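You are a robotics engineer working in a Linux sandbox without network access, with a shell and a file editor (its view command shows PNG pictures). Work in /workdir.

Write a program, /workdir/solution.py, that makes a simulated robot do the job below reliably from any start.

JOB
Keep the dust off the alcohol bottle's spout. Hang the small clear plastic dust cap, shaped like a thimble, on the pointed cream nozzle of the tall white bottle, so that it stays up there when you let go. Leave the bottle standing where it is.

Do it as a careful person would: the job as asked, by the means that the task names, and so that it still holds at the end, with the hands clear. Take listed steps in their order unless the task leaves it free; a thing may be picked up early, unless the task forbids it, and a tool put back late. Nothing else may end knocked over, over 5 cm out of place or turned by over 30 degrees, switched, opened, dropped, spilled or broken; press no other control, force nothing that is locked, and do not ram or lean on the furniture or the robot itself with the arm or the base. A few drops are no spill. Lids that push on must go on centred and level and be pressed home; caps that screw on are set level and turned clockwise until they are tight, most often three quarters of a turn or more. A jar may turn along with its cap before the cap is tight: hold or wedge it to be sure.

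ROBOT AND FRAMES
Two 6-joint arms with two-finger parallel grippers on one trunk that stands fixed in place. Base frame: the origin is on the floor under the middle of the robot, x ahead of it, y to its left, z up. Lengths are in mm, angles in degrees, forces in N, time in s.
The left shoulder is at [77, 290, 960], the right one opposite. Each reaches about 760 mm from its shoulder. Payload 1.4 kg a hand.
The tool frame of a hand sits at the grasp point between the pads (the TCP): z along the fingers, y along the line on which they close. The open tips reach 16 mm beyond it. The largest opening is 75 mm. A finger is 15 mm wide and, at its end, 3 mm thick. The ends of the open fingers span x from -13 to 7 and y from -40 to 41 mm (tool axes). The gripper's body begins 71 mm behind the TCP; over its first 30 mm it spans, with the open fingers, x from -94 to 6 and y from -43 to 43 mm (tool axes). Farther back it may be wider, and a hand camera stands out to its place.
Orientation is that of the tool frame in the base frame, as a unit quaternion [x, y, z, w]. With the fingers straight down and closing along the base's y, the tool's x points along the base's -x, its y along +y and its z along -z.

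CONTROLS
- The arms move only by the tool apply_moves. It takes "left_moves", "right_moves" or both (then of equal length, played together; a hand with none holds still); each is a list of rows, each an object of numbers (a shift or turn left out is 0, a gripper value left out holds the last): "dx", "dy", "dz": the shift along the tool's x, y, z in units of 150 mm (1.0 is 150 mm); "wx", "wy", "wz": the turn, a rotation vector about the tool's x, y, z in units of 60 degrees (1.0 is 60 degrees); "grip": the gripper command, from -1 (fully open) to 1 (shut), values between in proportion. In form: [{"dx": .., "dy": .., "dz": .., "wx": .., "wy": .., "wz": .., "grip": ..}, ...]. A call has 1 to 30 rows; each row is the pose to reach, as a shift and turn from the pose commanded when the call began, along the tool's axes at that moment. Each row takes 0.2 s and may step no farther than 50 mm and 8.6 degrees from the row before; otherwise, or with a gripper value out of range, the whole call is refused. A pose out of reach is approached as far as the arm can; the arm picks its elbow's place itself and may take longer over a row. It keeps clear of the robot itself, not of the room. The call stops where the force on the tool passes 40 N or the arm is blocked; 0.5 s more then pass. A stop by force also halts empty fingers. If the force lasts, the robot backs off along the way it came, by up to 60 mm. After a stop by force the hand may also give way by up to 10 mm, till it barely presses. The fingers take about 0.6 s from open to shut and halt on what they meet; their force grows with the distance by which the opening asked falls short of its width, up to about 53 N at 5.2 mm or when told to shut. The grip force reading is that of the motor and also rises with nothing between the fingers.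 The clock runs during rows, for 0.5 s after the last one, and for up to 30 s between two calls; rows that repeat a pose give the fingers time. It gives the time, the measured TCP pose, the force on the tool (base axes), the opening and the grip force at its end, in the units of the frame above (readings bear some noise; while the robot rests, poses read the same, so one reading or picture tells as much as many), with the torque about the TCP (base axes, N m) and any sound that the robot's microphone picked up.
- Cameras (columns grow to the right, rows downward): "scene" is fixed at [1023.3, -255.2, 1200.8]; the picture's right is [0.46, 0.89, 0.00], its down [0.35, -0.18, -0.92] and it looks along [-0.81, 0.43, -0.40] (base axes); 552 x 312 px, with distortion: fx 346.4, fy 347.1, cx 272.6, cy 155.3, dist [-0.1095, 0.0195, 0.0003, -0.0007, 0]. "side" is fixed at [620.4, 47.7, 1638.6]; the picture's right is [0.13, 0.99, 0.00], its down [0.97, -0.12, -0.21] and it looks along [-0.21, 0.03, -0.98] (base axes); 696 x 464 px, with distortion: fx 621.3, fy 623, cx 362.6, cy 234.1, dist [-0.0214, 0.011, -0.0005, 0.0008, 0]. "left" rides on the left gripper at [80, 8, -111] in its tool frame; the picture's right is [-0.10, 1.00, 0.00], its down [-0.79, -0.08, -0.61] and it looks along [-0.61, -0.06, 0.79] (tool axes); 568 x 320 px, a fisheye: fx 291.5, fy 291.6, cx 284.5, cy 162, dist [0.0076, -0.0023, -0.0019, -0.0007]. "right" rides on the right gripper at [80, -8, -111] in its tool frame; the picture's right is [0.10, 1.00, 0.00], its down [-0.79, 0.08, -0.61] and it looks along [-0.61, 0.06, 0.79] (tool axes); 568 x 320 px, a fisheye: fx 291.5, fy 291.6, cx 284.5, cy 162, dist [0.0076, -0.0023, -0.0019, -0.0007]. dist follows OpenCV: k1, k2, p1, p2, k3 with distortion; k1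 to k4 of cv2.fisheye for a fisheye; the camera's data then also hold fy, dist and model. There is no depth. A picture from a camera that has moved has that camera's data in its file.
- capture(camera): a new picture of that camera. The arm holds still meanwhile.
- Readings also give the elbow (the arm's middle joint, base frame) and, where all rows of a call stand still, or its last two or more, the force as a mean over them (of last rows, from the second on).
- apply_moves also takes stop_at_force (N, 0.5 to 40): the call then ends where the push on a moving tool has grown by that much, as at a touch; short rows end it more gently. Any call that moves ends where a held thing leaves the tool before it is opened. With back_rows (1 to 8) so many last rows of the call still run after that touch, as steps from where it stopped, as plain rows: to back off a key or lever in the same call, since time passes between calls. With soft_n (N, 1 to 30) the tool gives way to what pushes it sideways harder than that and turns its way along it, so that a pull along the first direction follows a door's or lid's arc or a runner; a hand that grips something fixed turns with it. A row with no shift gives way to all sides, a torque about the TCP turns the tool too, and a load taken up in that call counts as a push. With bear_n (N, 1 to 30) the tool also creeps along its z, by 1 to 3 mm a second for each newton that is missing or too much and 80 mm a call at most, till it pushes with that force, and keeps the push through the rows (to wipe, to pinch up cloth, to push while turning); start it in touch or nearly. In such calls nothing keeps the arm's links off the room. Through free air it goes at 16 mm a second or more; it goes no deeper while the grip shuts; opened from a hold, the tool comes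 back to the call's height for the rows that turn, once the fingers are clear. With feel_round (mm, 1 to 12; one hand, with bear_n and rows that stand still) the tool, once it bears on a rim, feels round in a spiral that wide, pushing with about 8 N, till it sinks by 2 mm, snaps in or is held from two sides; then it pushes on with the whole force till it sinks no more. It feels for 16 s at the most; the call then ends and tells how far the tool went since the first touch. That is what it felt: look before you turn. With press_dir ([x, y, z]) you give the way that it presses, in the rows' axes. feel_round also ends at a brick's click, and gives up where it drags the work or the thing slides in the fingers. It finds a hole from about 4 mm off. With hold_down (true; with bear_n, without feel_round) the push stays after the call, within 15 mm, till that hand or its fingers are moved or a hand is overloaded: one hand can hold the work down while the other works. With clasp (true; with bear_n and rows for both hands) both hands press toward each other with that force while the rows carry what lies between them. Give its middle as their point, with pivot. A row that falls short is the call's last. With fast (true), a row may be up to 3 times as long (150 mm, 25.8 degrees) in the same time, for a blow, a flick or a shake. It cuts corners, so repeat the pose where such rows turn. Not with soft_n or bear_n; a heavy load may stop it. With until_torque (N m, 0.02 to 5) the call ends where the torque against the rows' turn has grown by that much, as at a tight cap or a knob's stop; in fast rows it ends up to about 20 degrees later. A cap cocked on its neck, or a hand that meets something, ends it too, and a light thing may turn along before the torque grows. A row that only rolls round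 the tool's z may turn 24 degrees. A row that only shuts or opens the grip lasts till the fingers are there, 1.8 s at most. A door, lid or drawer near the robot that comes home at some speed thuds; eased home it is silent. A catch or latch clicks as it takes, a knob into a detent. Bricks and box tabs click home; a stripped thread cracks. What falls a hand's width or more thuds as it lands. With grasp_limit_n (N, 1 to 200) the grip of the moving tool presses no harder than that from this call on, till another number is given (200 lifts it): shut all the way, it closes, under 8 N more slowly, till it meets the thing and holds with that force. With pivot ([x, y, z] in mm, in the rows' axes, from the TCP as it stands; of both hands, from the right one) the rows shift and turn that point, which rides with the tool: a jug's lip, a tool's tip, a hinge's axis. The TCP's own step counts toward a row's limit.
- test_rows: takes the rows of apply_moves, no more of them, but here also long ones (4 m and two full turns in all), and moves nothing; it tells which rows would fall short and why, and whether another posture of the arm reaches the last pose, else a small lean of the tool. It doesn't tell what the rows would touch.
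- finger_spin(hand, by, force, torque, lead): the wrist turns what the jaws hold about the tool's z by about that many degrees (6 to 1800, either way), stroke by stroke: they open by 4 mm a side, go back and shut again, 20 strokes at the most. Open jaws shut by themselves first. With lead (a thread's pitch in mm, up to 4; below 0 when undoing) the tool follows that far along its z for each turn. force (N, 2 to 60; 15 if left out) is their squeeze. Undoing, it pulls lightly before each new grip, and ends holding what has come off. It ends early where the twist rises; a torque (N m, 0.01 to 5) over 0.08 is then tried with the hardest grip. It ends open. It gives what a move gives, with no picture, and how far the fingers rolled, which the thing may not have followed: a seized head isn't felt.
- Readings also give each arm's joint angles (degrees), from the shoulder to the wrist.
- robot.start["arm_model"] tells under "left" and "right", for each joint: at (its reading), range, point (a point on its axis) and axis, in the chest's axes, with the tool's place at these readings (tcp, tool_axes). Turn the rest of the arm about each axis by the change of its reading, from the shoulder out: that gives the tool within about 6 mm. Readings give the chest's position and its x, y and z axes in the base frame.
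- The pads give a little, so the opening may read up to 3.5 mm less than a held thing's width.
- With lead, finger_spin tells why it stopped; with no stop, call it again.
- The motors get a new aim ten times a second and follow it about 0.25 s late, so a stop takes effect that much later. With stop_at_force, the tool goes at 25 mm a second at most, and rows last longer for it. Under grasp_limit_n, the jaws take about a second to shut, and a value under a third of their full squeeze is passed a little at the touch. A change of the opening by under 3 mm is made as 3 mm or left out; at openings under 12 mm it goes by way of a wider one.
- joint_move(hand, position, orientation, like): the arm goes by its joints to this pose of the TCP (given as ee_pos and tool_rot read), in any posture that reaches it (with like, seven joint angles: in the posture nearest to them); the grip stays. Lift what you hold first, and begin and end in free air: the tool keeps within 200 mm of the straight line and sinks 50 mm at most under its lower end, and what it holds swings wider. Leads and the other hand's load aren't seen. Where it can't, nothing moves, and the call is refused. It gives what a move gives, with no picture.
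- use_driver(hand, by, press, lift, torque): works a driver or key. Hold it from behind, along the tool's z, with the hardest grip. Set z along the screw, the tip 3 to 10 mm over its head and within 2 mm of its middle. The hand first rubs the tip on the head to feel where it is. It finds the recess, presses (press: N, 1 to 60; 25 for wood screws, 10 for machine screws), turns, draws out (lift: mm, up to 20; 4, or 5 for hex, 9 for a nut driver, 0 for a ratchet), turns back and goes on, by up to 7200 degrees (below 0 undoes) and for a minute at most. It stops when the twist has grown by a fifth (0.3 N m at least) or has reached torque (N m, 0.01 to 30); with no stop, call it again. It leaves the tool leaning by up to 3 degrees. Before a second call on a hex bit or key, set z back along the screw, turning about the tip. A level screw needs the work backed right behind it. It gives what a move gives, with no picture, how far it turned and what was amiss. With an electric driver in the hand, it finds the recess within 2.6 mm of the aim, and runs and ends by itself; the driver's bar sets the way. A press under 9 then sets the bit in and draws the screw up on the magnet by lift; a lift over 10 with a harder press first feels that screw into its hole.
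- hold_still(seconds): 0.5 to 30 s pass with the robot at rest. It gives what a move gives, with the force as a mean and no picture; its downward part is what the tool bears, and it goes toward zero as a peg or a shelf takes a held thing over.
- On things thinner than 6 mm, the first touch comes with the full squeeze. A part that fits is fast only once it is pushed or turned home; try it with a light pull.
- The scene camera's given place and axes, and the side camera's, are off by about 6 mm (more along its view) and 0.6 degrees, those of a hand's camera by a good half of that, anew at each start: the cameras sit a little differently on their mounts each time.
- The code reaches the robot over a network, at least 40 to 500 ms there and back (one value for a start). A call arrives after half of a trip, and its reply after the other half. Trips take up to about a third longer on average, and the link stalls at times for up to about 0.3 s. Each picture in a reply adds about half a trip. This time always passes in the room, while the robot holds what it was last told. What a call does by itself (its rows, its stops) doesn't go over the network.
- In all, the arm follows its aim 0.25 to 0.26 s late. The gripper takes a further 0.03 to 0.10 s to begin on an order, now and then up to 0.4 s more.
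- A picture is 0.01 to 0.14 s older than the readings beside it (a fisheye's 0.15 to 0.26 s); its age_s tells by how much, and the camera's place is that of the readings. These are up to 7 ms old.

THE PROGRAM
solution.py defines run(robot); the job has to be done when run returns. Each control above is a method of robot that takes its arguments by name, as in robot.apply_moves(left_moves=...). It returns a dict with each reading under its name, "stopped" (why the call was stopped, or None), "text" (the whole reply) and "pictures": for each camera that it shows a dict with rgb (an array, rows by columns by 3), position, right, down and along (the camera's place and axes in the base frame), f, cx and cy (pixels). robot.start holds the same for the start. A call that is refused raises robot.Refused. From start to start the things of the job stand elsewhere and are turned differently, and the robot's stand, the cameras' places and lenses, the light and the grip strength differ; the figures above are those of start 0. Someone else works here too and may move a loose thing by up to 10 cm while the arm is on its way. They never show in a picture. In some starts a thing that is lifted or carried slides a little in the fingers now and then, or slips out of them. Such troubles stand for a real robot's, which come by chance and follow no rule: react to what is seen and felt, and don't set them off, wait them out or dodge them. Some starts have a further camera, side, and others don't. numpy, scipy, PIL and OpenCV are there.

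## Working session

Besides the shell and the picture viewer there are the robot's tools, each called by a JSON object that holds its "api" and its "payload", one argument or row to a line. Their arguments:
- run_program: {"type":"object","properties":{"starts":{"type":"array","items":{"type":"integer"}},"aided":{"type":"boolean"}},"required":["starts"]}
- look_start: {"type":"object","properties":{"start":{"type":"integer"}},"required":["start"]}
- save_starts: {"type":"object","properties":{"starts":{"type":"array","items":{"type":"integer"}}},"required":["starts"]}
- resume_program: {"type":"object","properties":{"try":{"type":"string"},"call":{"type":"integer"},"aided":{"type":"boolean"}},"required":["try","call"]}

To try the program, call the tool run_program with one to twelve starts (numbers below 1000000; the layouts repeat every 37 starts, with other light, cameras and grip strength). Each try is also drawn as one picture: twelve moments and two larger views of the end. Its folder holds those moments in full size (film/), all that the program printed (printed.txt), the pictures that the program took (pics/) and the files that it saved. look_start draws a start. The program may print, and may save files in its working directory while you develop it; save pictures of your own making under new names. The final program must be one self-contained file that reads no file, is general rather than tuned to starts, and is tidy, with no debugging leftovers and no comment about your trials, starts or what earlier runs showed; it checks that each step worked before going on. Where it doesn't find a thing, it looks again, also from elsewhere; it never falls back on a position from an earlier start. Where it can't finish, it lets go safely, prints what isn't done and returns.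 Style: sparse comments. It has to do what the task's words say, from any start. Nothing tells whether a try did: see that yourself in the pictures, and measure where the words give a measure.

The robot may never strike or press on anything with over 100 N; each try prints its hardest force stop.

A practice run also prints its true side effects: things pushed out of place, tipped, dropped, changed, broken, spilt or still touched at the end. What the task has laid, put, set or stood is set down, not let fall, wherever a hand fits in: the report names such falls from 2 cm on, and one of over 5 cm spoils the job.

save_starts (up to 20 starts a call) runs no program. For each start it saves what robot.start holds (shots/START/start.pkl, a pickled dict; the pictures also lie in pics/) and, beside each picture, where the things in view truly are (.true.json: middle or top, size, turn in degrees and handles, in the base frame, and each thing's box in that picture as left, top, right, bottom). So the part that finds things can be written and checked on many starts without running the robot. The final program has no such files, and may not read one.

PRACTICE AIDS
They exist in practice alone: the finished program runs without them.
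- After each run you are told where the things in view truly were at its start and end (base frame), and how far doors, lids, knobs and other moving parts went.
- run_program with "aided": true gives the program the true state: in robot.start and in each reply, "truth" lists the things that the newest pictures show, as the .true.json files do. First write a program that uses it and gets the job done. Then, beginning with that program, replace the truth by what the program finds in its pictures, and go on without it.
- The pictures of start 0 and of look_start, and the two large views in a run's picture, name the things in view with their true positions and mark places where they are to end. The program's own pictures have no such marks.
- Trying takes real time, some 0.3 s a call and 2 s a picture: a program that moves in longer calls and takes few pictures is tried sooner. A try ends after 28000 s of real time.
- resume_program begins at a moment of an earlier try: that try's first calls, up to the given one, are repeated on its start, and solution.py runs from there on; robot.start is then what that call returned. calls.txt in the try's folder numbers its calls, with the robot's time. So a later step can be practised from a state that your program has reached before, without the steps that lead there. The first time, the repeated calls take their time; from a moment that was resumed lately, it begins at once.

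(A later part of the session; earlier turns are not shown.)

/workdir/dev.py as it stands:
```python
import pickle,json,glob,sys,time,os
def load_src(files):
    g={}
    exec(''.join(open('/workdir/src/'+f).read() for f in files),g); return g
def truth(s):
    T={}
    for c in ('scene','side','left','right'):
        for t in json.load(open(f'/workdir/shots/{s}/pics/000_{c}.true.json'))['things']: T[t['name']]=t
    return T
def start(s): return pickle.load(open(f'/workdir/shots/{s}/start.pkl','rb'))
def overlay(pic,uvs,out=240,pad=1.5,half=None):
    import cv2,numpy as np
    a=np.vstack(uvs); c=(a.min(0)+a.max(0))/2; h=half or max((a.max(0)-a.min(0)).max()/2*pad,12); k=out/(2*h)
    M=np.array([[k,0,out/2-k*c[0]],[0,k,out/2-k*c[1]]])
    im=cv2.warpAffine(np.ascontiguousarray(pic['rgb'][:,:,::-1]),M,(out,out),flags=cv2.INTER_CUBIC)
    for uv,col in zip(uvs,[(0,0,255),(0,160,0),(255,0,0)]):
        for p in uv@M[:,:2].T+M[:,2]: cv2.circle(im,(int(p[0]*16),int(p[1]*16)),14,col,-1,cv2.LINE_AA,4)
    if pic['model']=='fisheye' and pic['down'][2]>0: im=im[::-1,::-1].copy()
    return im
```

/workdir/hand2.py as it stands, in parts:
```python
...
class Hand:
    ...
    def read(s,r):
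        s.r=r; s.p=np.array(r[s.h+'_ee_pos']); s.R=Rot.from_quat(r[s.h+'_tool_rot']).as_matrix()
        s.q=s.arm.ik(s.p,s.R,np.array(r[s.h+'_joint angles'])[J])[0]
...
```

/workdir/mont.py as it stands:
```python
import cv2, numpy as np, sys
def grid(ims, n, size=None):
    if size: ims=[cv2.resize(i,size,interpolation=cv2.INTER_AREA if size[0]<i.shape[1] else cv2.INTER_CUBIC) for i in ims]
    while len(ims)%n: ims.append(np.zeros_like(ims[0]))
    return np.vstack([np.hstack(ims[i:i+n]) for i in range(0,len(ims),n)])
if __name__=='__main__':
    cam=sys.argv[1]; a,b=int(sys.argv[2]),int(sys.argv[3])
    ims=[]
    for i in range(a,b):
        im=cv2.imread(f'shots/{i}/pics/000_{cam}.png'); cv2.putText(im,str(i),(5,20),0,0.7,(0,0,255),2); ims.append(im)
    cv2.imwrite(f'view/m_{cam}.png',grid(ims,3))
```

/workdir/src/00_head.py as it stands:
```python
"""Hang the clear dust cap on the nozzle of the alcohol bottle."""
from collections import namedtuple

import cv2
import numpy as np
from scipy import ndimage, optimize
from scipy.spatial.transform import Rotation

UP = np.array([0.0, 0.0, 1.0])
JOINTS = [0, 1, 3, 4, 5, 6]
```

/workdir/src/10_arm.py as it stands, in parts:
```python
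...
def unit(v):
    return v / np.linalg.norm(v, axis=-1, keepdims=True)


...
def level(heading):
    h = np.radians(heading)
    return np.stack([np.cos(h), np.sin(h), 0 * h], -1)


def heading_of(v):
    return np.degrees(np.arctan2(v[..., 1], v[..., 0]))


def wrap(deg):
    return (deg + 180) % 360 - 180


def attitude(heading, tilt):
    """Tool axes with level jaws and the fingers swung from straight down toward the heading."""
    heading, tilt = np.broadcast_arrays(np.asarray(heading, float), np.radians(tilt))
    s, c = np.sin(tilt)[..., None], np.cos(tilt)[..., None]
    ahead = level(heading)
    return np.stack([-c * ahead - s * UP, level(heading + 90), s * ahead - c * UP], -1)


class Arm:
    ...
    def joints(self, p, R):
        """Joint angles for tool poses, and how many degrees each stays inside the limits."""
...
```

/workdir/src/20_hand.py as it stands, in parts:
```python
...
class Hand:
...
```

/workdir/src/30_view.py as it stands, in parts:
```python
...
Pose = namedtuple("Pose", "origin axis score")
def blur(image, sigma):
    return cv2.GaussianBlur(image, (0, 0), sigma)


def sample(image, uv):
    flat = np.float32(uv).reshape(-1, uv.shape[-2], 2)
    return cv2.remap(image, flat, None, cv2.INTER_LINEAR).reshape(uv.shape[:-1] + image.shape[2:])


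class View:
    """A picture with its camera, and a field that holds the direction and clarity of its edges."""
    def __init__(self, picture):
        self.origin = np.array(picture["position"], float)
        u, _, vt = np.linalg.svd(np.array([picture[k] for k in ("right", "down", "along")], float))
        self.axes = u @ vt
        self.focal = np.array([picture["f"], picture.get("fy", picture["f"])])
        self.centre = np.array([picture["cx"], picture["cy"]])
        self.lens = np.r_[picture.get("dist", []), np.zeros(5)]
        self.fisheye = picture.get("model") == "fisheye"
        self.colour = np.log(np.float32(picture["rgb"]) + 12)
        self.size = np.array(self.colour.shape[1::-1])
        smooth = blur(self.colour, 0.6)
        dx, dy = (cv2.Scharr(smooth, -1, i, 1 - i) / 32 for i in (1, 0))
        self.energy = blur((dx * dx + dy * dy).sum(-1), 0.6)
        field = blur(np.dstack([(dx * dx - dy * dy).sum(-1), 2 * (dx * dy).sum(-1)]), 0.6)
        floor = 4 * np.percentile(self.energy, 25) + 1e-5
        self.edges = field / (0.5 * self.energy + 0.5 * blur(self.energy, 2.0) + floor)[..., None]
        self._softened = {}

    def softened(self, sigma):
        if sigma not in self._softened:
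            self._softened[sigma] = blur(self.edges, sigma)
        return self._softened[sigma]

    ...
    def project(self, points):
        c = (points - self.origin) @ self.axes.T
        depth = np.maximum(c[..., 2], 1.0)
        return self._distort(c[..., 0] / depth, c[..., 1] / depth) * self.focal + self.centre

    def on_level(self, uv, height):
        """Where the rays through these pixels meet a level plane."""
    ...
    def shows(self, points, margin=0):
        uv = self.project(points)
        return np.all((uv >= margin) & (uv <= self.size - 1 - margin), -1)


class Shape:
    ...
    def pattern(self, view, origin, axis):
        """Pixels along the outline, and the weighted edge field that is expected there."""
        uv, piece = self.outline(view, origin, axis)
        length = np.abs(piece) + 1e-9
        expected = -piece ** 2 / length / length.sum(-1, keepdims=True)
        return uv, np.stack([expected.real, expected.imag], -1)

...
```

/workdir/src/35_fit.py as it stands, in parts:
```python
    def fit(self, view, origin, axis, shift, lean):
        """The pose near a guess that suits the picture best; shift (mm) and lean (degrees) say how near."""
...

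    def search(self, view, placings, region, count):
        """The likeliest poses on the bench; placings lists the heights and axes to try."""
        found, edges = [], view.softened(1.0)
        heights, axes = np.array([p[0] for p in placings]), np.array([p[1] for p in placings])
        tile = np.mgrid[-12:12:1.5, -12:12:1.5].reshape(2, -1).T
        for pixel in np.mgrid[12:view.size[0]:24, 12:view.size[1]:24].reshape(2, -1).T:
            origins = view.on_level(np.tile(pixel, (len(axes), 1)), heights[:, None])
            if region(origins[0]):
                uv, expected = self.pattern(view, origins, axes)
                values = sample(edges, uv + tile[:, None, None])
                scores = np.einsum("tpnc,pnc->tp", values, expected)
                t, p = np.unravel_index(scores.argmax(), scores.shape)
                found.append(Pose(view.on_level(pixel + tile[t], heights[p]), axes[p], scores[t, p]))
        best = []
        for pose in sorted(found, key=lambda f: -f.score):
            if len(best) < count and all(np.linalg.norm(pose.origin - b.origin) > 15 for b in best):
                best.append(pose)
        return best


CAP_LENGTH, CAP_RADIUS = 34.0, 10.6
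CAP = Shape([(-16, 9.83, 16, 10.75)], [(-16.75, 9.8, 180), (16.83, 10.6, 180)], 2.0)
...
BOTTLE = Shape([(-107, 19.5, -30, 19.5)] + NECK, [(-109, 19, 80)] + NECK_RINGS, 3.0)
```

```bash
cd /workdir && python - <<'E'
s=open('src/35_fit.py').read()
a=s.index('    def search(');b=s.index('CAP_LENGTH')
s=s[:a]+'''    def search(self, view, placings, region):
        """The best pose in each tile of the picture; placings lists the heights and axes to try."""
        found, edges = [], view.softened(1.2)
        heights, axes = np.array([p[0] for p in placings]), np.array([p[1] for p in placings])
        tile = np.mgrid[-8:8:1.6, -8:8:1.6].reshape(2, -1).T
        pixels = np.mgrid[8:view.size[0]:16, 8:view.size[1]:16].reshape(2, -1).T
        places = view.on_level(pixels[:, None], heights[:, None])
        inside = region(places[:, 0])
        for pixel, origins in zip(pixels[inside], places[inside]):
            uv, expected = self.pattern(view, origins, axes)
            scores = np.einsum("tpnc,pnc->tp", sample(edges, uv + tile[:, None, None]), expected)
            t, p = np.unravel_index(scores.argmax(), scores.shape)
            found.append(Pose(view.on_level(pixel + tile[t], heights[p]), axes[p], scores[t, p]))
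        return found


'''+s[b:]
open('src/35_fit.py','w').write(s)
s=open('src/30_view.py').read()
a=s.index('        self.colour =');b=s.index('        dx, dy =')
s=s[:a]+'''        self.colour = smooth = blur(np.float32(picture["rgb"]) / 128, 0.6)
        self.size = np.array(smooth.shape[1::-1])
        light = smooth.min(-1)
        self.white = np.median(smooth[light >= np.percentile(light, 88)], 0)
'''+s[b:]
open('src/30_view.py','w').write(s)
E
cat > src/40_find.py <<'E'


# ---------------------------------------------------------------- finding

BENCH = 750.0
COLLAR = BENCH + 112
CAP_COLOUR, CAP_OPACITY = np.array([0.45, 0.59, 0.73]), 0.35
FLOOR_PLAN = np.stack(np.meshgrid(np.arange(330, 800, 5.0), np.arange(-400, 400, 5.0), BENCH, indexing="ij"), -1)[:, :, 0]


def on_bench(p):
    return (p[..., 0] > 330) & (p[..., 0] < 830) & (np.abs(p[..., 1]) < 450)


def foremost(poses, count):
    best = []
    for pose in sorted(poses, key=lambda p: -p.score):
        if len(best) < count and all(np.linalg.norm(pose.origin - b.origin) > 15 for b in best):
            best.append(pose)
    return best


def tint(view, pose):
    """From -1 to 1: how well the inside of the outline looks like its surroundings seen through the cap."""
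    ray = unit(pose.origin - view.origin)
    across = unit(np.cross(pose.axis, ray))
    along = np.cross(ray, across)
    angle = np.linspace(0, 2 * np.pi, 24, endpoint=False)[:, None]
    half = abs(pose.axis @ along) * CAP_LENGTH / 2 + abs(pose.axis @ ray) * CAP_RADIUS
    square = np.clip(1.3 * np.cos(angle), -1, 1) * across, np.clip(1.3 * np.sin(angle), -1, 1) * along
    inner, outer = (sample(view.colour, view.project(pose.origin + square[0] * (CAP_RADIUS + d) + square[1] * (half + d)))
                    for d in (-5, 4))

    def agreement(expected):
        r, g, b = np.log((inner + 0.1) / (expected + 0.1)).T
        return np.exp(-((r + g + b) / 0.45) ** 2 - ((b - r) / 0.07) ** 2 - ((g - (r + b) / 2) / 0.04) ** 2)

    return np.mean(agreement(outer + CAP_OPACITY * (CAP_COLOUR * view.white - outer)) - agreement(outer))


def caps_in(view, region=on_bench, count=6):
    placings = [(BENCH + 15, level(h)) for h in np.arange(0, 180, 15.0)] + [(BENCH + 21, -UP)]
    rough = foremost(CAP.search(view, placings, region), 60)
    caps = []
    for guess in foremost([p._replace(score=p.score + 0.5 * tint(view, p)) for p in rough], count):
        first = CAP.fit(view, guess.origin, guess.axis, [2.5, 2.5, 14], 7)
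        pose = max((CAP.fit(view, first.origin, way * first.axis, [1, 1, 6], 3) for way in (1, -1)), key=lambda p: p.score)
        caps.append(pose._replace(score=pose.score + 0.5 * tint(view, pose)))
    return foremost(caps, count)


def bottle_in(view):
    guesses = foremost(BOTTLE.search(view, [(COLLAR, UP)], on_bench), 4)
    fits = [BOTTLE.fit(view, g.origin, UP, [3, 3, 20], 2) for g in guesses]
    return max(fits, key=lambda p: p.score, default=None)


def bare_bench(view):
    """The cells of the floor plan where the picture shows the plain white bench top."""
    uv = view.project(FLOOR_PLAN)
    shade = np.log((sample(view.colour, uv) + 0.1) / (view.white + 0.1))
    plain = sample(blur(view.energy, 1.0), uv) < 1.2e-3
    labels, count = ndimage.label(ndimage.binary_opening(
        plain & (shade.mean(-1) > -0.3) & (np.ptp(shade, axis=-1) < 0.1) & view.shows(FLOOR_PLAN), iterations=2))
    return labels == 1 + np.argmax(np.bincount(labels.ravel(), minlength=2)[1:])
E
cat > t_far.py <<'E'
from dev import *
import sys
globals().update(load_src(['00_head.py','10_arm.py','30_view.py','35_fit.py','40_find.py']))
from multiprocessing import Pool
from mont import grid
cv2.setNumThreads(1); np.set_printoptions(linewidth=200)
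def one(a):
    s,cam=a; st=start(s); T=truth(s); v=View(st['pictures'][cam]); out={}
    t0=time.time(); out['cap']=([tuple(f) for f in caps_in(v)],np.array(T['clear dust cap']['centre'],float),time.time()-t0)
    t0=time.time(); out['bot']=([tuple(bottle_in(v))],np.r_[(T.get('alcohol bottle') or T['alcohol bottle cap'])['centre'][:2],862.],time.time()-t0)
    im=sample(st['pictures'][cam]['rgb'][:,:,::-1].copy(),v.project(FLOOR_PLAN)); im[bare_bench(v),2]//=3
    return s,cam,out,im[::-1,::-1]
if __name__=='__main__':
    R=Pool(2).map(one,[(s,c) for c in ('scene','side','right') for s in range(37)])
    pickle.dump(R,open('/tmp/far.pkl','wb'))
    cv2.imwrite('view/a.png',grid([r[3] for r in R if r[0]<36],12))
    for nm in ('cap','bot'):
      for cam in ('scene','side','right'):
        rows=[];err=[]
        for s,c,o,_ in R:
            if c!=cam: continue
            C,P,dt=o[nm]; tol=60 if cam=='right' else 45
            g=[f for f in C if np.linalg.norm((f[0]-P)[:2])<tol]; b=[f[2] for f in C if np.linalg.norm((f[0]-P)[:2])>=tol]
            rows.append((g[0][2] if g else 0,max(b,default=0),dt))
            if g: err.append(np.linalg.norm((g[0][0]-P)[:2]))
        a=np.array(rows); print(nm,cam,'time %.1f'%a[:,2].mean(),'wins',(a[:,0]>a[:,1]).sum(),'err',np.percentile(err,[50,90,100]).round()); print('  true ',np.int32(a[:,0]*100)); print('  false',np.int32(a[:,1]*100))
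E
export OMP_NUM_THREADS=1 OPENBLAS_NUM_THREADS=1 && time python t_far.py 2>&1 | tail -30
```

```text
cap scene time 1.6 wins 35 err [27. 38. 41.]
  true  [127 124 116 126 127 116 113 122 129 133 108 115   0 119 129 102 117  93 122 121   0 129 122 119 126 129 118 119 125 122 118 102 116 122 116 119 109]
  false [ 59  80  89  59  77  66  75  90  76  69  69  77 128  79  61  86  68  86  76  64 142  91  83  65  62  64  62  71  94  69  55  63  81  86  75  74  60]
cap side time 2.3 wins 37 err [ 8. 13. 18.]
  true  [143 142 121 139 116 132 134 106 142 126 133 108 134 154 138 146 130 127 124 124 139 125 140 122 130 118 134 130 140 117 114 126 118 133 112 122 111]
  false [110 109 100  76  88 109  76  85 110 106 108  87 108 108  90 111  75 102 104 102 109 102 106  99 103  90  73 106  70  83  89  89  91 107  97 100  86]
cap right time 1.9 wins 33 err [31. 41. 49.]
  true  [ 92  96  96  96  90 100 100  95  92  96  97  99  97  63 104  99  97  93 105  91  92 101  98  89 102  89 109  91  89  98 108  94  94  92 111  96  96]
  false [ 81  64  81  82  75  77  62 100  62  66  75  55  72  68  75  80  84  82  83  73  76  76  69  90  71  78  71  67  76  76  63  96  81  73  65  61  61]
bot scene time 0.5 wins 36 err [17. 29. 44.]
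  true  [ 97  78  93  97  84  86 104 106  90  90  78   0  97  74 100  79 102  89  77  85  81 100  79  94  93  73 100  89  95 102  93 105 104  85  75 105 104]
  false [ 0  0  0  0  0  0  0  0  0  0  0 87  0  0  0  0  0  0  0  0  0  0  0  0  0  0  0  0  0  0  0  0  0  0  0  0  0]
bot side time 0.8 wins 37 err [ 6.  9. 13.]
  true  [ 89  84  85  97  88  89  95  87  90  92  94  68  91  91  98  90  84 102  90  89  91  94  94  90  85  88  91  82  94  90  95  95  66  91  92  91  95]
  false [0 0 0 0 0 0 0 0 0 0 0 0 0 0 0 0 0 0 0 0 0 0 0 0 0 0 0 0 0 0 0 0 0 0 0 0 0]
bot right time 0.7 wins 5 err [29. 52. 59.]
  true  [ 0  0  0  0  0  0  0  0  0  0 44 86  0  0  0  0  0  0  0  0  0  0  0  0  0  0 84  0  0  0 58  0  0  0 79  0  0]
  false [46 44 47 59 49 50 42 41 42 44  0  0 47 42 41 42 49 38 50 39 45 43 43 45 43 41  0 45 39 47  0 37 48 46  0 43 42]
real	2m26.688s
user	4m29.669s
sys	0m19.186s
```

View /workdir/view/a.png

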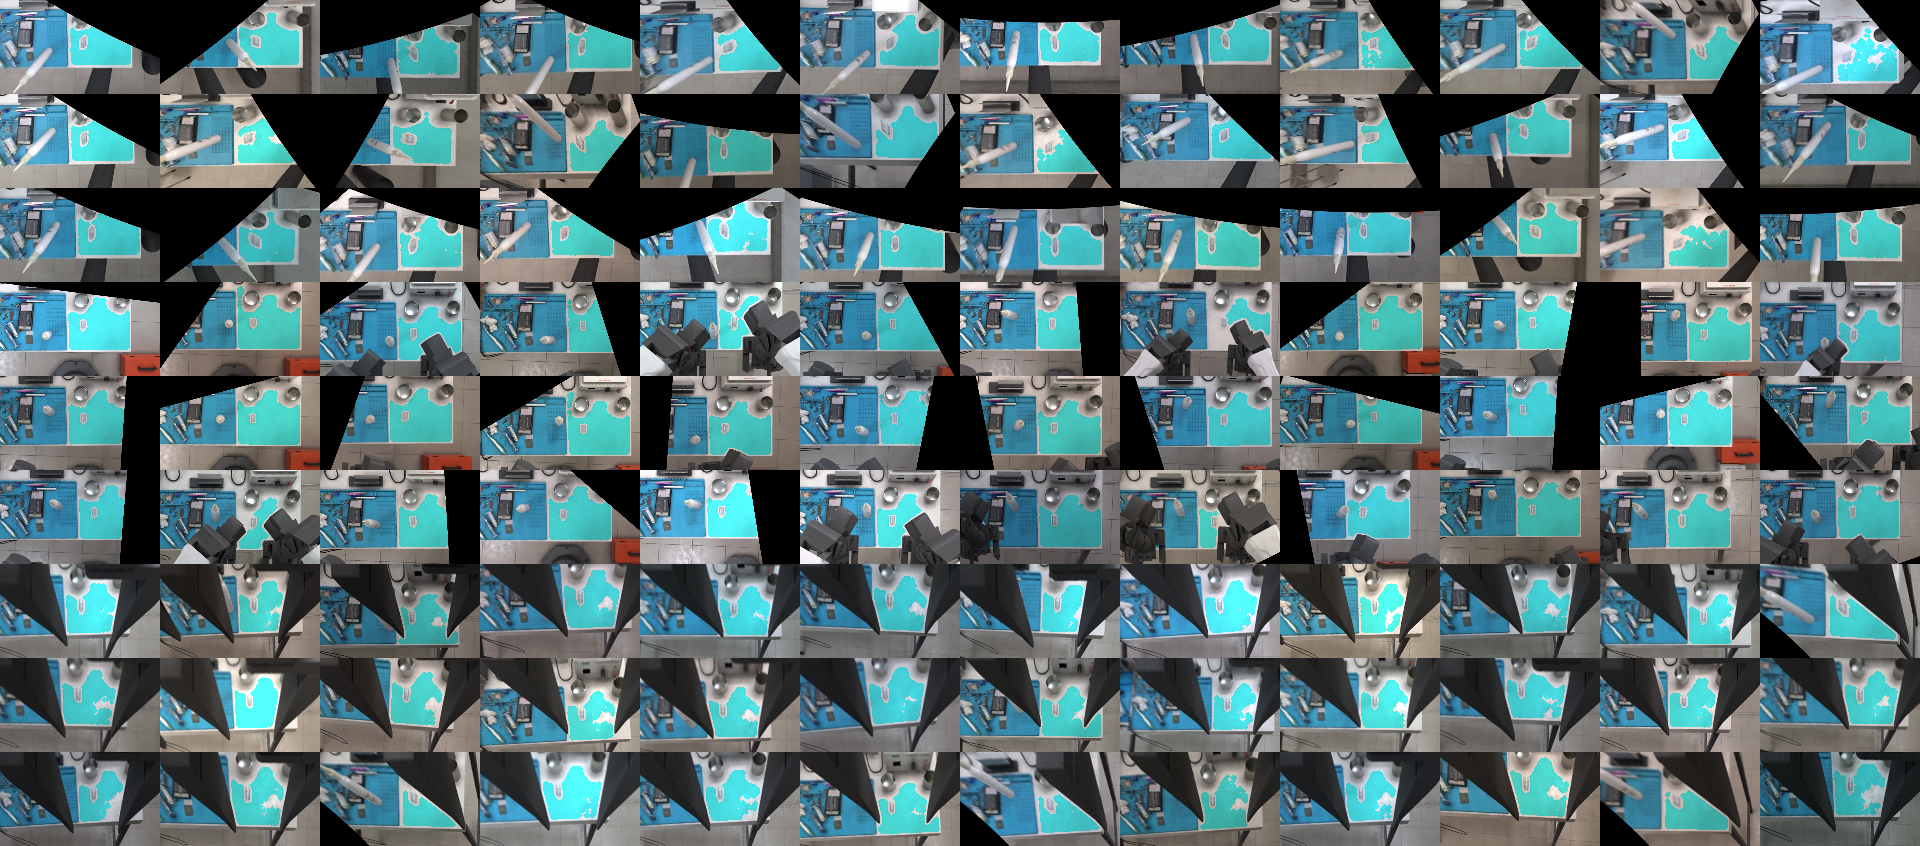

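```bash
cd /workdir && python - <<'E'
s=open('src/40_find.py').read()
s=s.replace('''def bottle_in(view):''','''def resting(pose, view=None):
    """The cap's pose set straight on the bench; with a view, along that camera's line of sight."""
    stands = abs(pose.axis[2]) > 0.7
    height = BENCH + (CAP_LENGTH / 2 if stands else CAP_RADIUS)
    origin = view.on_level(view.project(pose.origin), height) if view else np.r_[pose.origin[:2], height]
    return Pose(origin, unit(pose.axis * ([0, 0, 1] if stands else [1, 1, 0])), pose.score)


def bottle_in(view):''')
open('src/40_find.py','w').write(s)
E
cat > src/50_plan.py <<'E'


# ---------------------------------------------------------------- planning

Plan = namedtuple("Plan", "merit hand p R")
NOZZLE_LENGTH = 26.0
DROOP = 12 * UP  # the hand hangs about this much lower than it reads
GRASP = np.array([0.0, 0.0, 8.0])
CAMERA = np.array([80.0, 0.0, -111.0])
KNUCKLES = np.array([-80.0, 0.0, -62.0])
HAND_BALLS = np.array([[0, 0, 8, 18], [-44, 0, -100, 55], [-44, 0, -160, 45], [-44, 0, -220, 55],
                       [80, 0, -115, 22], [40, 0, -150, 14]]
                      + [[x, side * y, z, r] for side in (-1, 1) for x, y, z, r in
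                         ((-3, 24, 8, 8), (-14, 32, -22, 14), (-30, 36, -50, 20), (-70, 34, -66, 22))], float)
LAY, STAND, HANG = 0, 2, 4


def bottle_gap(points, bottle):
    offset = points - bottle
    across = np.hypot(offset[..., 0], offset[..., 1])
    return np.minimum(np.hypot(across, np.maximum(offset[..., 2] + 30, 0)) - 20,
                      np.hypot(across, np.maximum(offset[..., 2] - 20, 0)) - 12)


def hand_gap(p, R, bottle):
    balls = p[..., None, :] + HAND_BALLS[:, :3] @ np.swapaxes(R, -1, -2)
    return (bottle_gap(balls, bottle) - HAND_BALLS[:, 3]).min(-1)


def reach(hand, p, R):
    """Below 0 where the arm cannot take a pose, 1 where it does so with room to spare."""
    return np.minimum((hand.arm.joints(p + DROOP, R)[1] - 2) / 14, 1)


def lead_in(p, R, height):
    """The place this high on the slanting way down to p."""
    return p + height * (UP - 0.45 * R[..., 2] * [1, 1, 0])


def ease(hand, p, R, bottle):
    """Like reach, for a pose at the bench and the way down to it, with the room left beside the bottle."""
    return np.minimum.reduce([np.minimum(reach(hand, q, R), (hand_gap(q, R, bottle) - 8) / 45)
                              for q in (p, lead_in(p, R, 55))])


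def best_plan(hand, merit, p, R):
    k = np.unravel_index(np.argmax(merit), merit.shape)
    return Plan(merit[k], hand, np.broadcast_to(p, merit.shape + (3,))[k], np.broadcast_to(R, merit.shape + (3, 3))[k])


def worth(room, cost):
    """Merit of an option: between 0 and 1 where there is room for it, else negative."""
    return np.where(room > 0, room * np.exp(-cost), room - 10)


def upright_tilt(axis):
    """The tilt of the tool at which a cap, held with this axis, has its mouth down."""
    return np.degrees(np.arctan2(axis[..., 0], axis[..., 2]))


def grasp_place(cap, R):
    """The TCP for a grasp: a little above the middle and toward the closed end."""
    return cap.origin + 2 * UP - 4 * cap.axis * [1, 1, 0] + 2 * UP * abs(cap.axis[..., 2:]) - R @ GRASP


def plan_look(hand, target, bottle):
    turns, tilts, distances = np.meshgrid(np.arange(-45, 46, 15), np.arange(12, 50, 6), [220, 260, 310])
    headings = heading_of(target - hand.arm.base) + turns
    R, ray = attitude(headings, tilts), attitude(headings, tilts + 20)[..., 2]
    p = target - distances[..., None] * ray - R @ CAMERA
    sight = np.min([bottle_gap(target - d * ray, bottle) for d in (40, 80, 120, 160)], 0) / 25
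    room = np.minimum.reduce([reach(hand, p, R), (hand_gap(p, R, bottle) - 20) / 40, np.maximum(sight, 0.1)])
    return best_plan(hand, worth(room, tilts / 60 + abs(turns) / 150 + (distances - 220) / 150), p, R)


def plan_hang(hand, centre, upright, bottle):
    turns, tilts = np.meshgrid(np.arange(-30, 31, 10), np.arange(38, 66, 2))
    R = attitude(heading_of(bottle - hand.arm.base) + turns, tilts)
    p = bottle + (NOZZLE_LENGTH + CAP_LENGTH / 2 + 10) * UP - R @ centre
    skew = abs(tilts - upright)
    room = np.where(skew < 12, reach(hand, p, R), -1)
    return best_plan(hand, worth(room, (skew / 9) ** 2 + abs(turns) / 100 + abs(tilts - 45) / 40), p, R)


def plan_set_down(hand, hands, centre, axis, tilt, bottle, clearance):
    """A free spot for the held cap, from which it is easy to pick up for the next step."""
    spots = FLOOR_PLAN[::3, ::3][clearance[::3, ::3] > 25][:, None]
    if not len(spots):
        return Plan(-np.inf, hand, None, None)
    R = attitude(np.arange(-180, 180, 7.5), tilt)
    axes = R @ axis
    stands = axes[0, 2] < -0.7
    cap = Pose(spots + (CAP_LENGTH / 2 if stands else CAP_RADIUS) * UP, -UP if stands else axes, 0)
    p = cap.origin - R @ centre
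    onward = []
    for other in hands:
        R_next = attitude(heading_of(spots - other.arm.base if stands else axes), 46)
        room = ease(other, grasp_place(cap, R_next), R_next, bottle)
        hangs = max(plan_hang(other, GRASP, t, bottle).merit for t in (45, 54))
        onward.append(np.minimum(room, 2 * hangs) if stands else np.maximum(room, 0.05))

    def free(points):
        cells = np.moveaxis((points - FLOOR_PLAN[0, 0])[..., :2] / 5, -1, 0)
        return ndimage.map_coordinates(clearance, cells, order=1)

    room = np.minimum(np.minimum(ease(hand, p, R, bottle), np.max(onward, 0)), (free(spots) - 20) / 60)
    if tilt < 0:
        room = np.minimum(room, (free(p + R @ KNUCKLES) - 10) / 50)
    return best_plan(hand, worth(room, np.linalg.norm(p - hand.p, axis=-1) / 1500), p, R)


def plan_put(hand, hands, centre, axis, bottle, clearance):
    """What to do with the held cap: hang it, or else stand it up, or else lay it down the better way round."""
    upright = upright_tilt(axis)
    plan = plan_hang(hand, centre, upright, bottle)
    if plan.merit > 0:
        return HANG, plan
    if -56 < upright < 62:
        plan = plan_set_down(hand, hands, centre, axis, np.clip(upright, -38, 52), bottle, clearance)
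        if plan.merit > 0:
            return STAND, plan
    tilts = np.clip(wrap(upright + np.array([-90, 90])), -28, 48)
    tilt = tilts[np.argmin(np.abs((attitude(0, tilts) @ axis)[:, 2]))]
    return LAY, plan_set_down(hand, hands, centre, axis, tilt, bottle, clearance)


def plan_pick(hand, hands, cap, bottle, clearance):
    """The grasp that leaves the least to do."""
    stands = abs(cap.axis[2]) > 0.7
    turns = np.arange(-60, 61, 10.0)
    plans = []
    for tilt in (45, 49, 53) if stands else (46, 42, 38, 25, 10):
        for way in (0,) if stands else (0, 180):
            headings = heading_of(cap.origin - hand.arm.base) + turns if stands else np.array([heading_of(cap.axis) + way])
            R = attitude(headings, tilt)
            p = grasp_place(cap, R)
            cost = abs(tilt - 45) / 40 + (abs(turns) / 100 if stands else 0)
            plan = best_plan(hand, worth(ease(hand, p, R, bottle), cost), p, R)
            if plan.merit > 0:
                step, put = plan_put(hand, hands, (cap.origin - plan.p) @ plan.R, cap.axis @ plan.R, bottle, clearance)
                plan = plan._replace(merit=step + np.sqrt(plan.merit * put.merit) if put.merit > 0 else -1)
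            plans.append(plan)
    return max(plans, key=lambda plan: plan.merit)
E
cat > t_plan.py <<'E'
from dev import *
globals().update(load_src(['00_head.py','10_arm.py','20_hand.py','30_view.py','35_fit.py','40_find.py','50_plan.py']))
np.set_printoptions(precision=0,suppress=True,linewidth=200)
class Rb: pass
ht=lambda R:(round(heading_of(R[:,1])-90+360*(heading_of(R[:,1])<-90)),round(np.degrees(np.arctan2(-R[2,0],-R[2,2]))))
for s in range(0,37):
    rb=Rb(); rb.start=start(s); T=truth(s); hands=[Hand(rb,x) for x in('right','left')]
    bottle=np.r_[T['alcohol bottle cap']['centre'][:2],862.]; cap=Pose(np.array(T['clear dust cap']['centre'],float),level(0.),1)
    bare=bare_bench(View(rb.start['pictures']['scene']))|(np.linalg.norm(FLOOR_PLAN-cap.origin,axis=-1)<42)
    cl=5*ndimage.distance_transform_edt(ndimage.binary_closing(bare,iterations=3))
    t0=time.time(); lk=plan_look(hands[0],cap.origin,bottle)
    o=f'{s} cap {cap.origin[:2]} bot {bottle[:2]} look {lk.merit:.2f} {ht(lk.R)}'
    for it in range(4):
        pk=max((plan_pick(h,hands,cap,bottle,cl) for h in hands),key=lambda p:p.merit)
        c,a=(cap.origin-pk.p)@pk.R,cap.axis@pk.R
        step,put=plan_put(pk.hand,hands,c,a,bottle,cl)
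        o+=f' | {pk.hand.side[0]} {pk.merit:.2f} {ht(pk.R)}'
        if put.merit<0 or pk.merit<0: o+=' FAIL'; break
        o+=f' >{step} {put.merit:.2f} {ht(put.R)}'
        if step==HANG: break
        cap=resting(Pose(put.p+put.R@c,put.R@a,1)); o+=f' {cap.origin[:2]}'
    print(o,'%.1fs'%(time.time()-t0))
E
python t_plan.py
```

```text
0 cap [587. -20.] bot [538. 156.] look 0.61 (28, 30) | r 2.80 (0, 46) >2 0.65 (-90, -38) [540. -70.] | l 4.98 (-38, 45) >4 0.96 (-17, 44) 0.1s
1 cap [587. -70.] bot [579.  52.] look 0.67 (24, 24) | r 2.82 (0, 46) >2 0.78 (-90, -38) [ 555. -130.] | r 4.98 (19, 45) >4 0.96 (34, 44) 0.2s
2 cap [537. -70.] bot [488.  41.] look 0.73 (26, 18) | r 2.72 (0, 46) >2 0.78 (-90, -38) [ 510. -115.] | r 4.98 (22, 45) >4 0.96 (39, 44) 0.2s
3 cap [ 587. -120.] bot [516.  37.] look 0.71 (19, 18) | r 2.88 (0, 46) >2 0.80 (-98, -38) [ 540. -160.] | r 4.98 (16, 45) >4 0.96 (36, 44) 0.2s
4 cap [587. -70.] bot [523.  31.] look 0.61 (39, 24) | r 2.56 (0, 42) >2 0.55 (-90, -38) [ 510. -100.] | r 4.98 (24, 45) >4 0.96 (36, 44) 0.2s
5 cap [587. -70.] bot [526.  53.] look 0.67 (24, 24) | r 2.88 (0, 46) >2 0.80 (-90, -38) [ 555. -115.] | r 4.98 (20, 45) >4 0.96 (37, 44) 0.2s
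6 cap [587. -70.] bot [622. 123.] look 0.67 (24, 24) | r 2.80 (0, 46) >2 0.65 (-98, -38) [ 570. -130.] | l 4.91 (-40, 49) >4 0.92 (-17, 48) 0.2s
7 cap [ 587. -120.] bot [598.  38.] look 0.71 (19, 18) | r 2.87 (0, 46) >2 0.77 (-98, -38) [ 570. -175.] | r 4.98 (14, 45) >4 0.96 (32, 46) 0.1s
8 cap [587. -70.] bot [536. 107.] look 0.67 (24, 24) | r 2.65 (0, 46) >2 0.43 (-90, -38) [525. -70.] | r 4.98 (26, 45) >4 0.96 (41, 44) 0.1s
9 cap [587. -70.] bot [563.  81.] look 0.67 (24, 24) | r 2.78 (0, 46) >2 0.62 (-90, -38) [540. -70.] | r 4.98 (26, 45) >4 0.96 (37, 46) 0.2s
10 cap [ 537. -120.] bot [623.  30.] look 0.82 (21, 12) | r 2.81 (0, 46) >2 0.67 (128, -38) [ 540. -190.] | r 4.89 (13, 49) >4 0.87 (30, 50) 0.2s
11 cap [537. -70.] bot [478.  74.] look 0.74 (26, 18) | r 2.63 (0, 46) >2 0.41 (-98, -38) [ 450. -115.] | r 4.98 (25, 45) >4 0.96 (42, 44) 0.1s
12 cap [587. -20.] bot [619. 141.] look 0.61 (28, 30) | r 2.88 (0, 46) >2 0.79 (-82, -38) [540. -40.] | l 4.98 (-35, 45) >4 0.96 (-16, 44) 0.2s
13 cap [587. -70.] bot [583.  87.] look 0.67 (24, 24) | r 2.68 (0, 46) >2 0.48 (-90, -38) [510. -70.] | l 4.98 (-39, 45) >4 0.96 (-22, 44) 0.1s
14 cap [587. -20.] bot [568. 162.] look 0.61 (28, 30) | r 2.72 (0, 46) >2 0.53 (120, -38) [ 555. -190.] | l 4.70 (-45, 53) >4 0.83 (-15, 52) 0.1s
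15 cap [ 537. -120.] bot [570.   0.] look 0.77 (21, 12) | r 2.85 (0, 46) >2 0.75 (128, -38) [ 540. -205.] | r 4.98 (11, 45) >4 0.96 (30, 44) 0.2s
16 cap [537. -20.] bot [476. 135.] look 0.74 (30, 18) | r 2.88 (0, 46) >2 0.80 (-90, -38) [495. -85.] | r 4.98 (26, 45) >4 0.96 (46, 44) 0.3s
17 cap [587. -70.] bot [516.  77.] look 0.67 (24, 24) | r 2.83 (0, 46) >2 0.70 (-90, -38) [555. -85.] | r 4.98 (23, 45) >4 0.96 (40, 44) 0.2s
18 cap [537. -70.] bot [542. 109.] look 0.74 (26, 18) | r 2.74 (0, 46) >2 0.56 (-90, -38) [480. -70.] | r 4.98 (29, 45) >4 0.96 (40, 46) 0.2s
19 cap [ 587. -120.] bot [656.  68.] look 0.70 (19, 18) | r 2.76 (0, 46) >2 0.60 (-98, -38) [ 540. -145.] | l 4.92 (-43, 45) >4 0.84 (-21, 46) 0.1s
20 cap [587. -70.] bot [553.  40.] look 0.67 (24, 24) | r 2.51 (0, 46) >2 0.45 (-90, -38) [510. -70.] | r 4.98 (27, 45) >4 0.96 (35, 44) 0.1s
21 cap [637. -20.] bot [601. 130.] look 0.55 (26, 36) | r 2.79 (0, 46) >2 0.64 (-90, -38) [570. -85.] | l 4.98 (-37, 45) >4 0.96 (-17, 44) 0.1s
22 cap [587. -20.] bot [621.  97.] look 0.61 (28, 30) | r 2.59 (0, 46) >2 0.35 (-90, -38) [525. -25.] | l 4.98 (-35, 45) >4 0.96 (-20, 44) 0.1s
23 cap [ 587. -120.] bot [650.  55.] look 0.71 (19, 18) | r 2.88 (0, 46) >2 0.80 (-98, -38) [ 540. -160.] | l 4.92 (-44, 45) >4 0.88 (-23, 46) 0.1s
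24 cap [587. -70.] bot [618. 106.] look 0.67 (24, 24) | r 2.87 (0, 46) >2 0.78 (-90, -38) [540. -85.] | l 4.98 (-39, 45) >4 0.96 (-19, 44) 0.2s
25 cap [537. -70.] bot [561. 116.] look 0.74 (26, 18) | r 2.88 (0, 46) >2 0.79 (-90, -38) [ 510. -100.] | l 4.98 (-42, 45) >4 0.96 (-20, 44) 0.2s
26 cap [537. -70.] bot [521. 115.] look 0.74 (26, 18) | r 2.85 (0, 46) >2 0.75 (112, -38) [ 510. -175.] | r 4.98 (16, 45) >4 0.96 (42, 44) 0.2s
27 cap [587. -20.] bot [619. 167.] look 0.61 (28, 30) | r 2.81 (0, 46) >2 0.67 (-82, -38) [540. -40.] | l 4.98 (-35, 45) >4 0.96 (-13, 44) 0.2s
28 cap [587. -20.] bot [615.  99.] look 0.61 (28, 30) | r 2.82 (0, 46) >2 0.69 (-90, -38) [555. -70.] | l 4.98 (-37, 45) >4 0.96 (-20, 44) 0.2s
29 cap [537. -70.] bot [568.  54.] look 0.74 (26, 18) | r 2.90 (0, 46) >2 0.82 (-90, -38) [ 480. -130.] | r 4.98 (22, 45) >4 0.96 (35, 44) 0.2s
30 cap [537. -70.] bot [604. 128.] look 0.74 (26, 18) | r 2.75 (0, 46) >2 0.58 (98, -38) [ 480. -250.] | l 4.82 (-53, 53) >4 0.83 (-18, 52) 0.2s
31 cap [537. -70.] bot [583.  97.] look 0.74 (26, 18) | r 2.89 (0, 46) >2 0.82 (-90, -38) [ 495. -130.] | l 4.98 (-45, 45) >4 0.96 (-21, 44) 0.2s
32 cap [587. -20.] bot [579.  92.] look 0.61 (28, 30) | r 2.70 (0, 46) >2 0.76 (-90, -38) [570. -70.] | l 4.98 (-36, 45) >4 0.96 (-22, 44) 0.2s
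33 cap [587. -70.] bot [650. 124.] look 0.67 (24, 24) | r 2.88 (0, 46) >2 0.79 (-90, -38) [ 555. -115.] | l 4.98 (-40, 45) >4 0.96 (-17, 44) 0.3s
34 cap [537. -20.] bot [565. 168.] look 0.74 (30, 18) | r 2.81 (0, 46) >2 0.67 (-82, -38) [480. -70.] | l 4.98 (-41, 45) >4 0.96 (-15, 44) 0.3s
35 cap [587. -70.] bot [551. 107.] look 0.67 (24, 24) | r 2.77 (0, 46) >2 0.61 (-98, -38) [ 570. -145.] | r 4.97 (17, 45) >4 0.94 (40, 46) 0.2s
36 cap [637. -70.] bot [673.  52.] look 0.61 (22, 30) | r 2.76 (0, 46) >2 0.58 (-98, -38) [ 585. -115.] | l 4.82 (-38, 49) >4 0.75 (-22, 52) 0.1s
```

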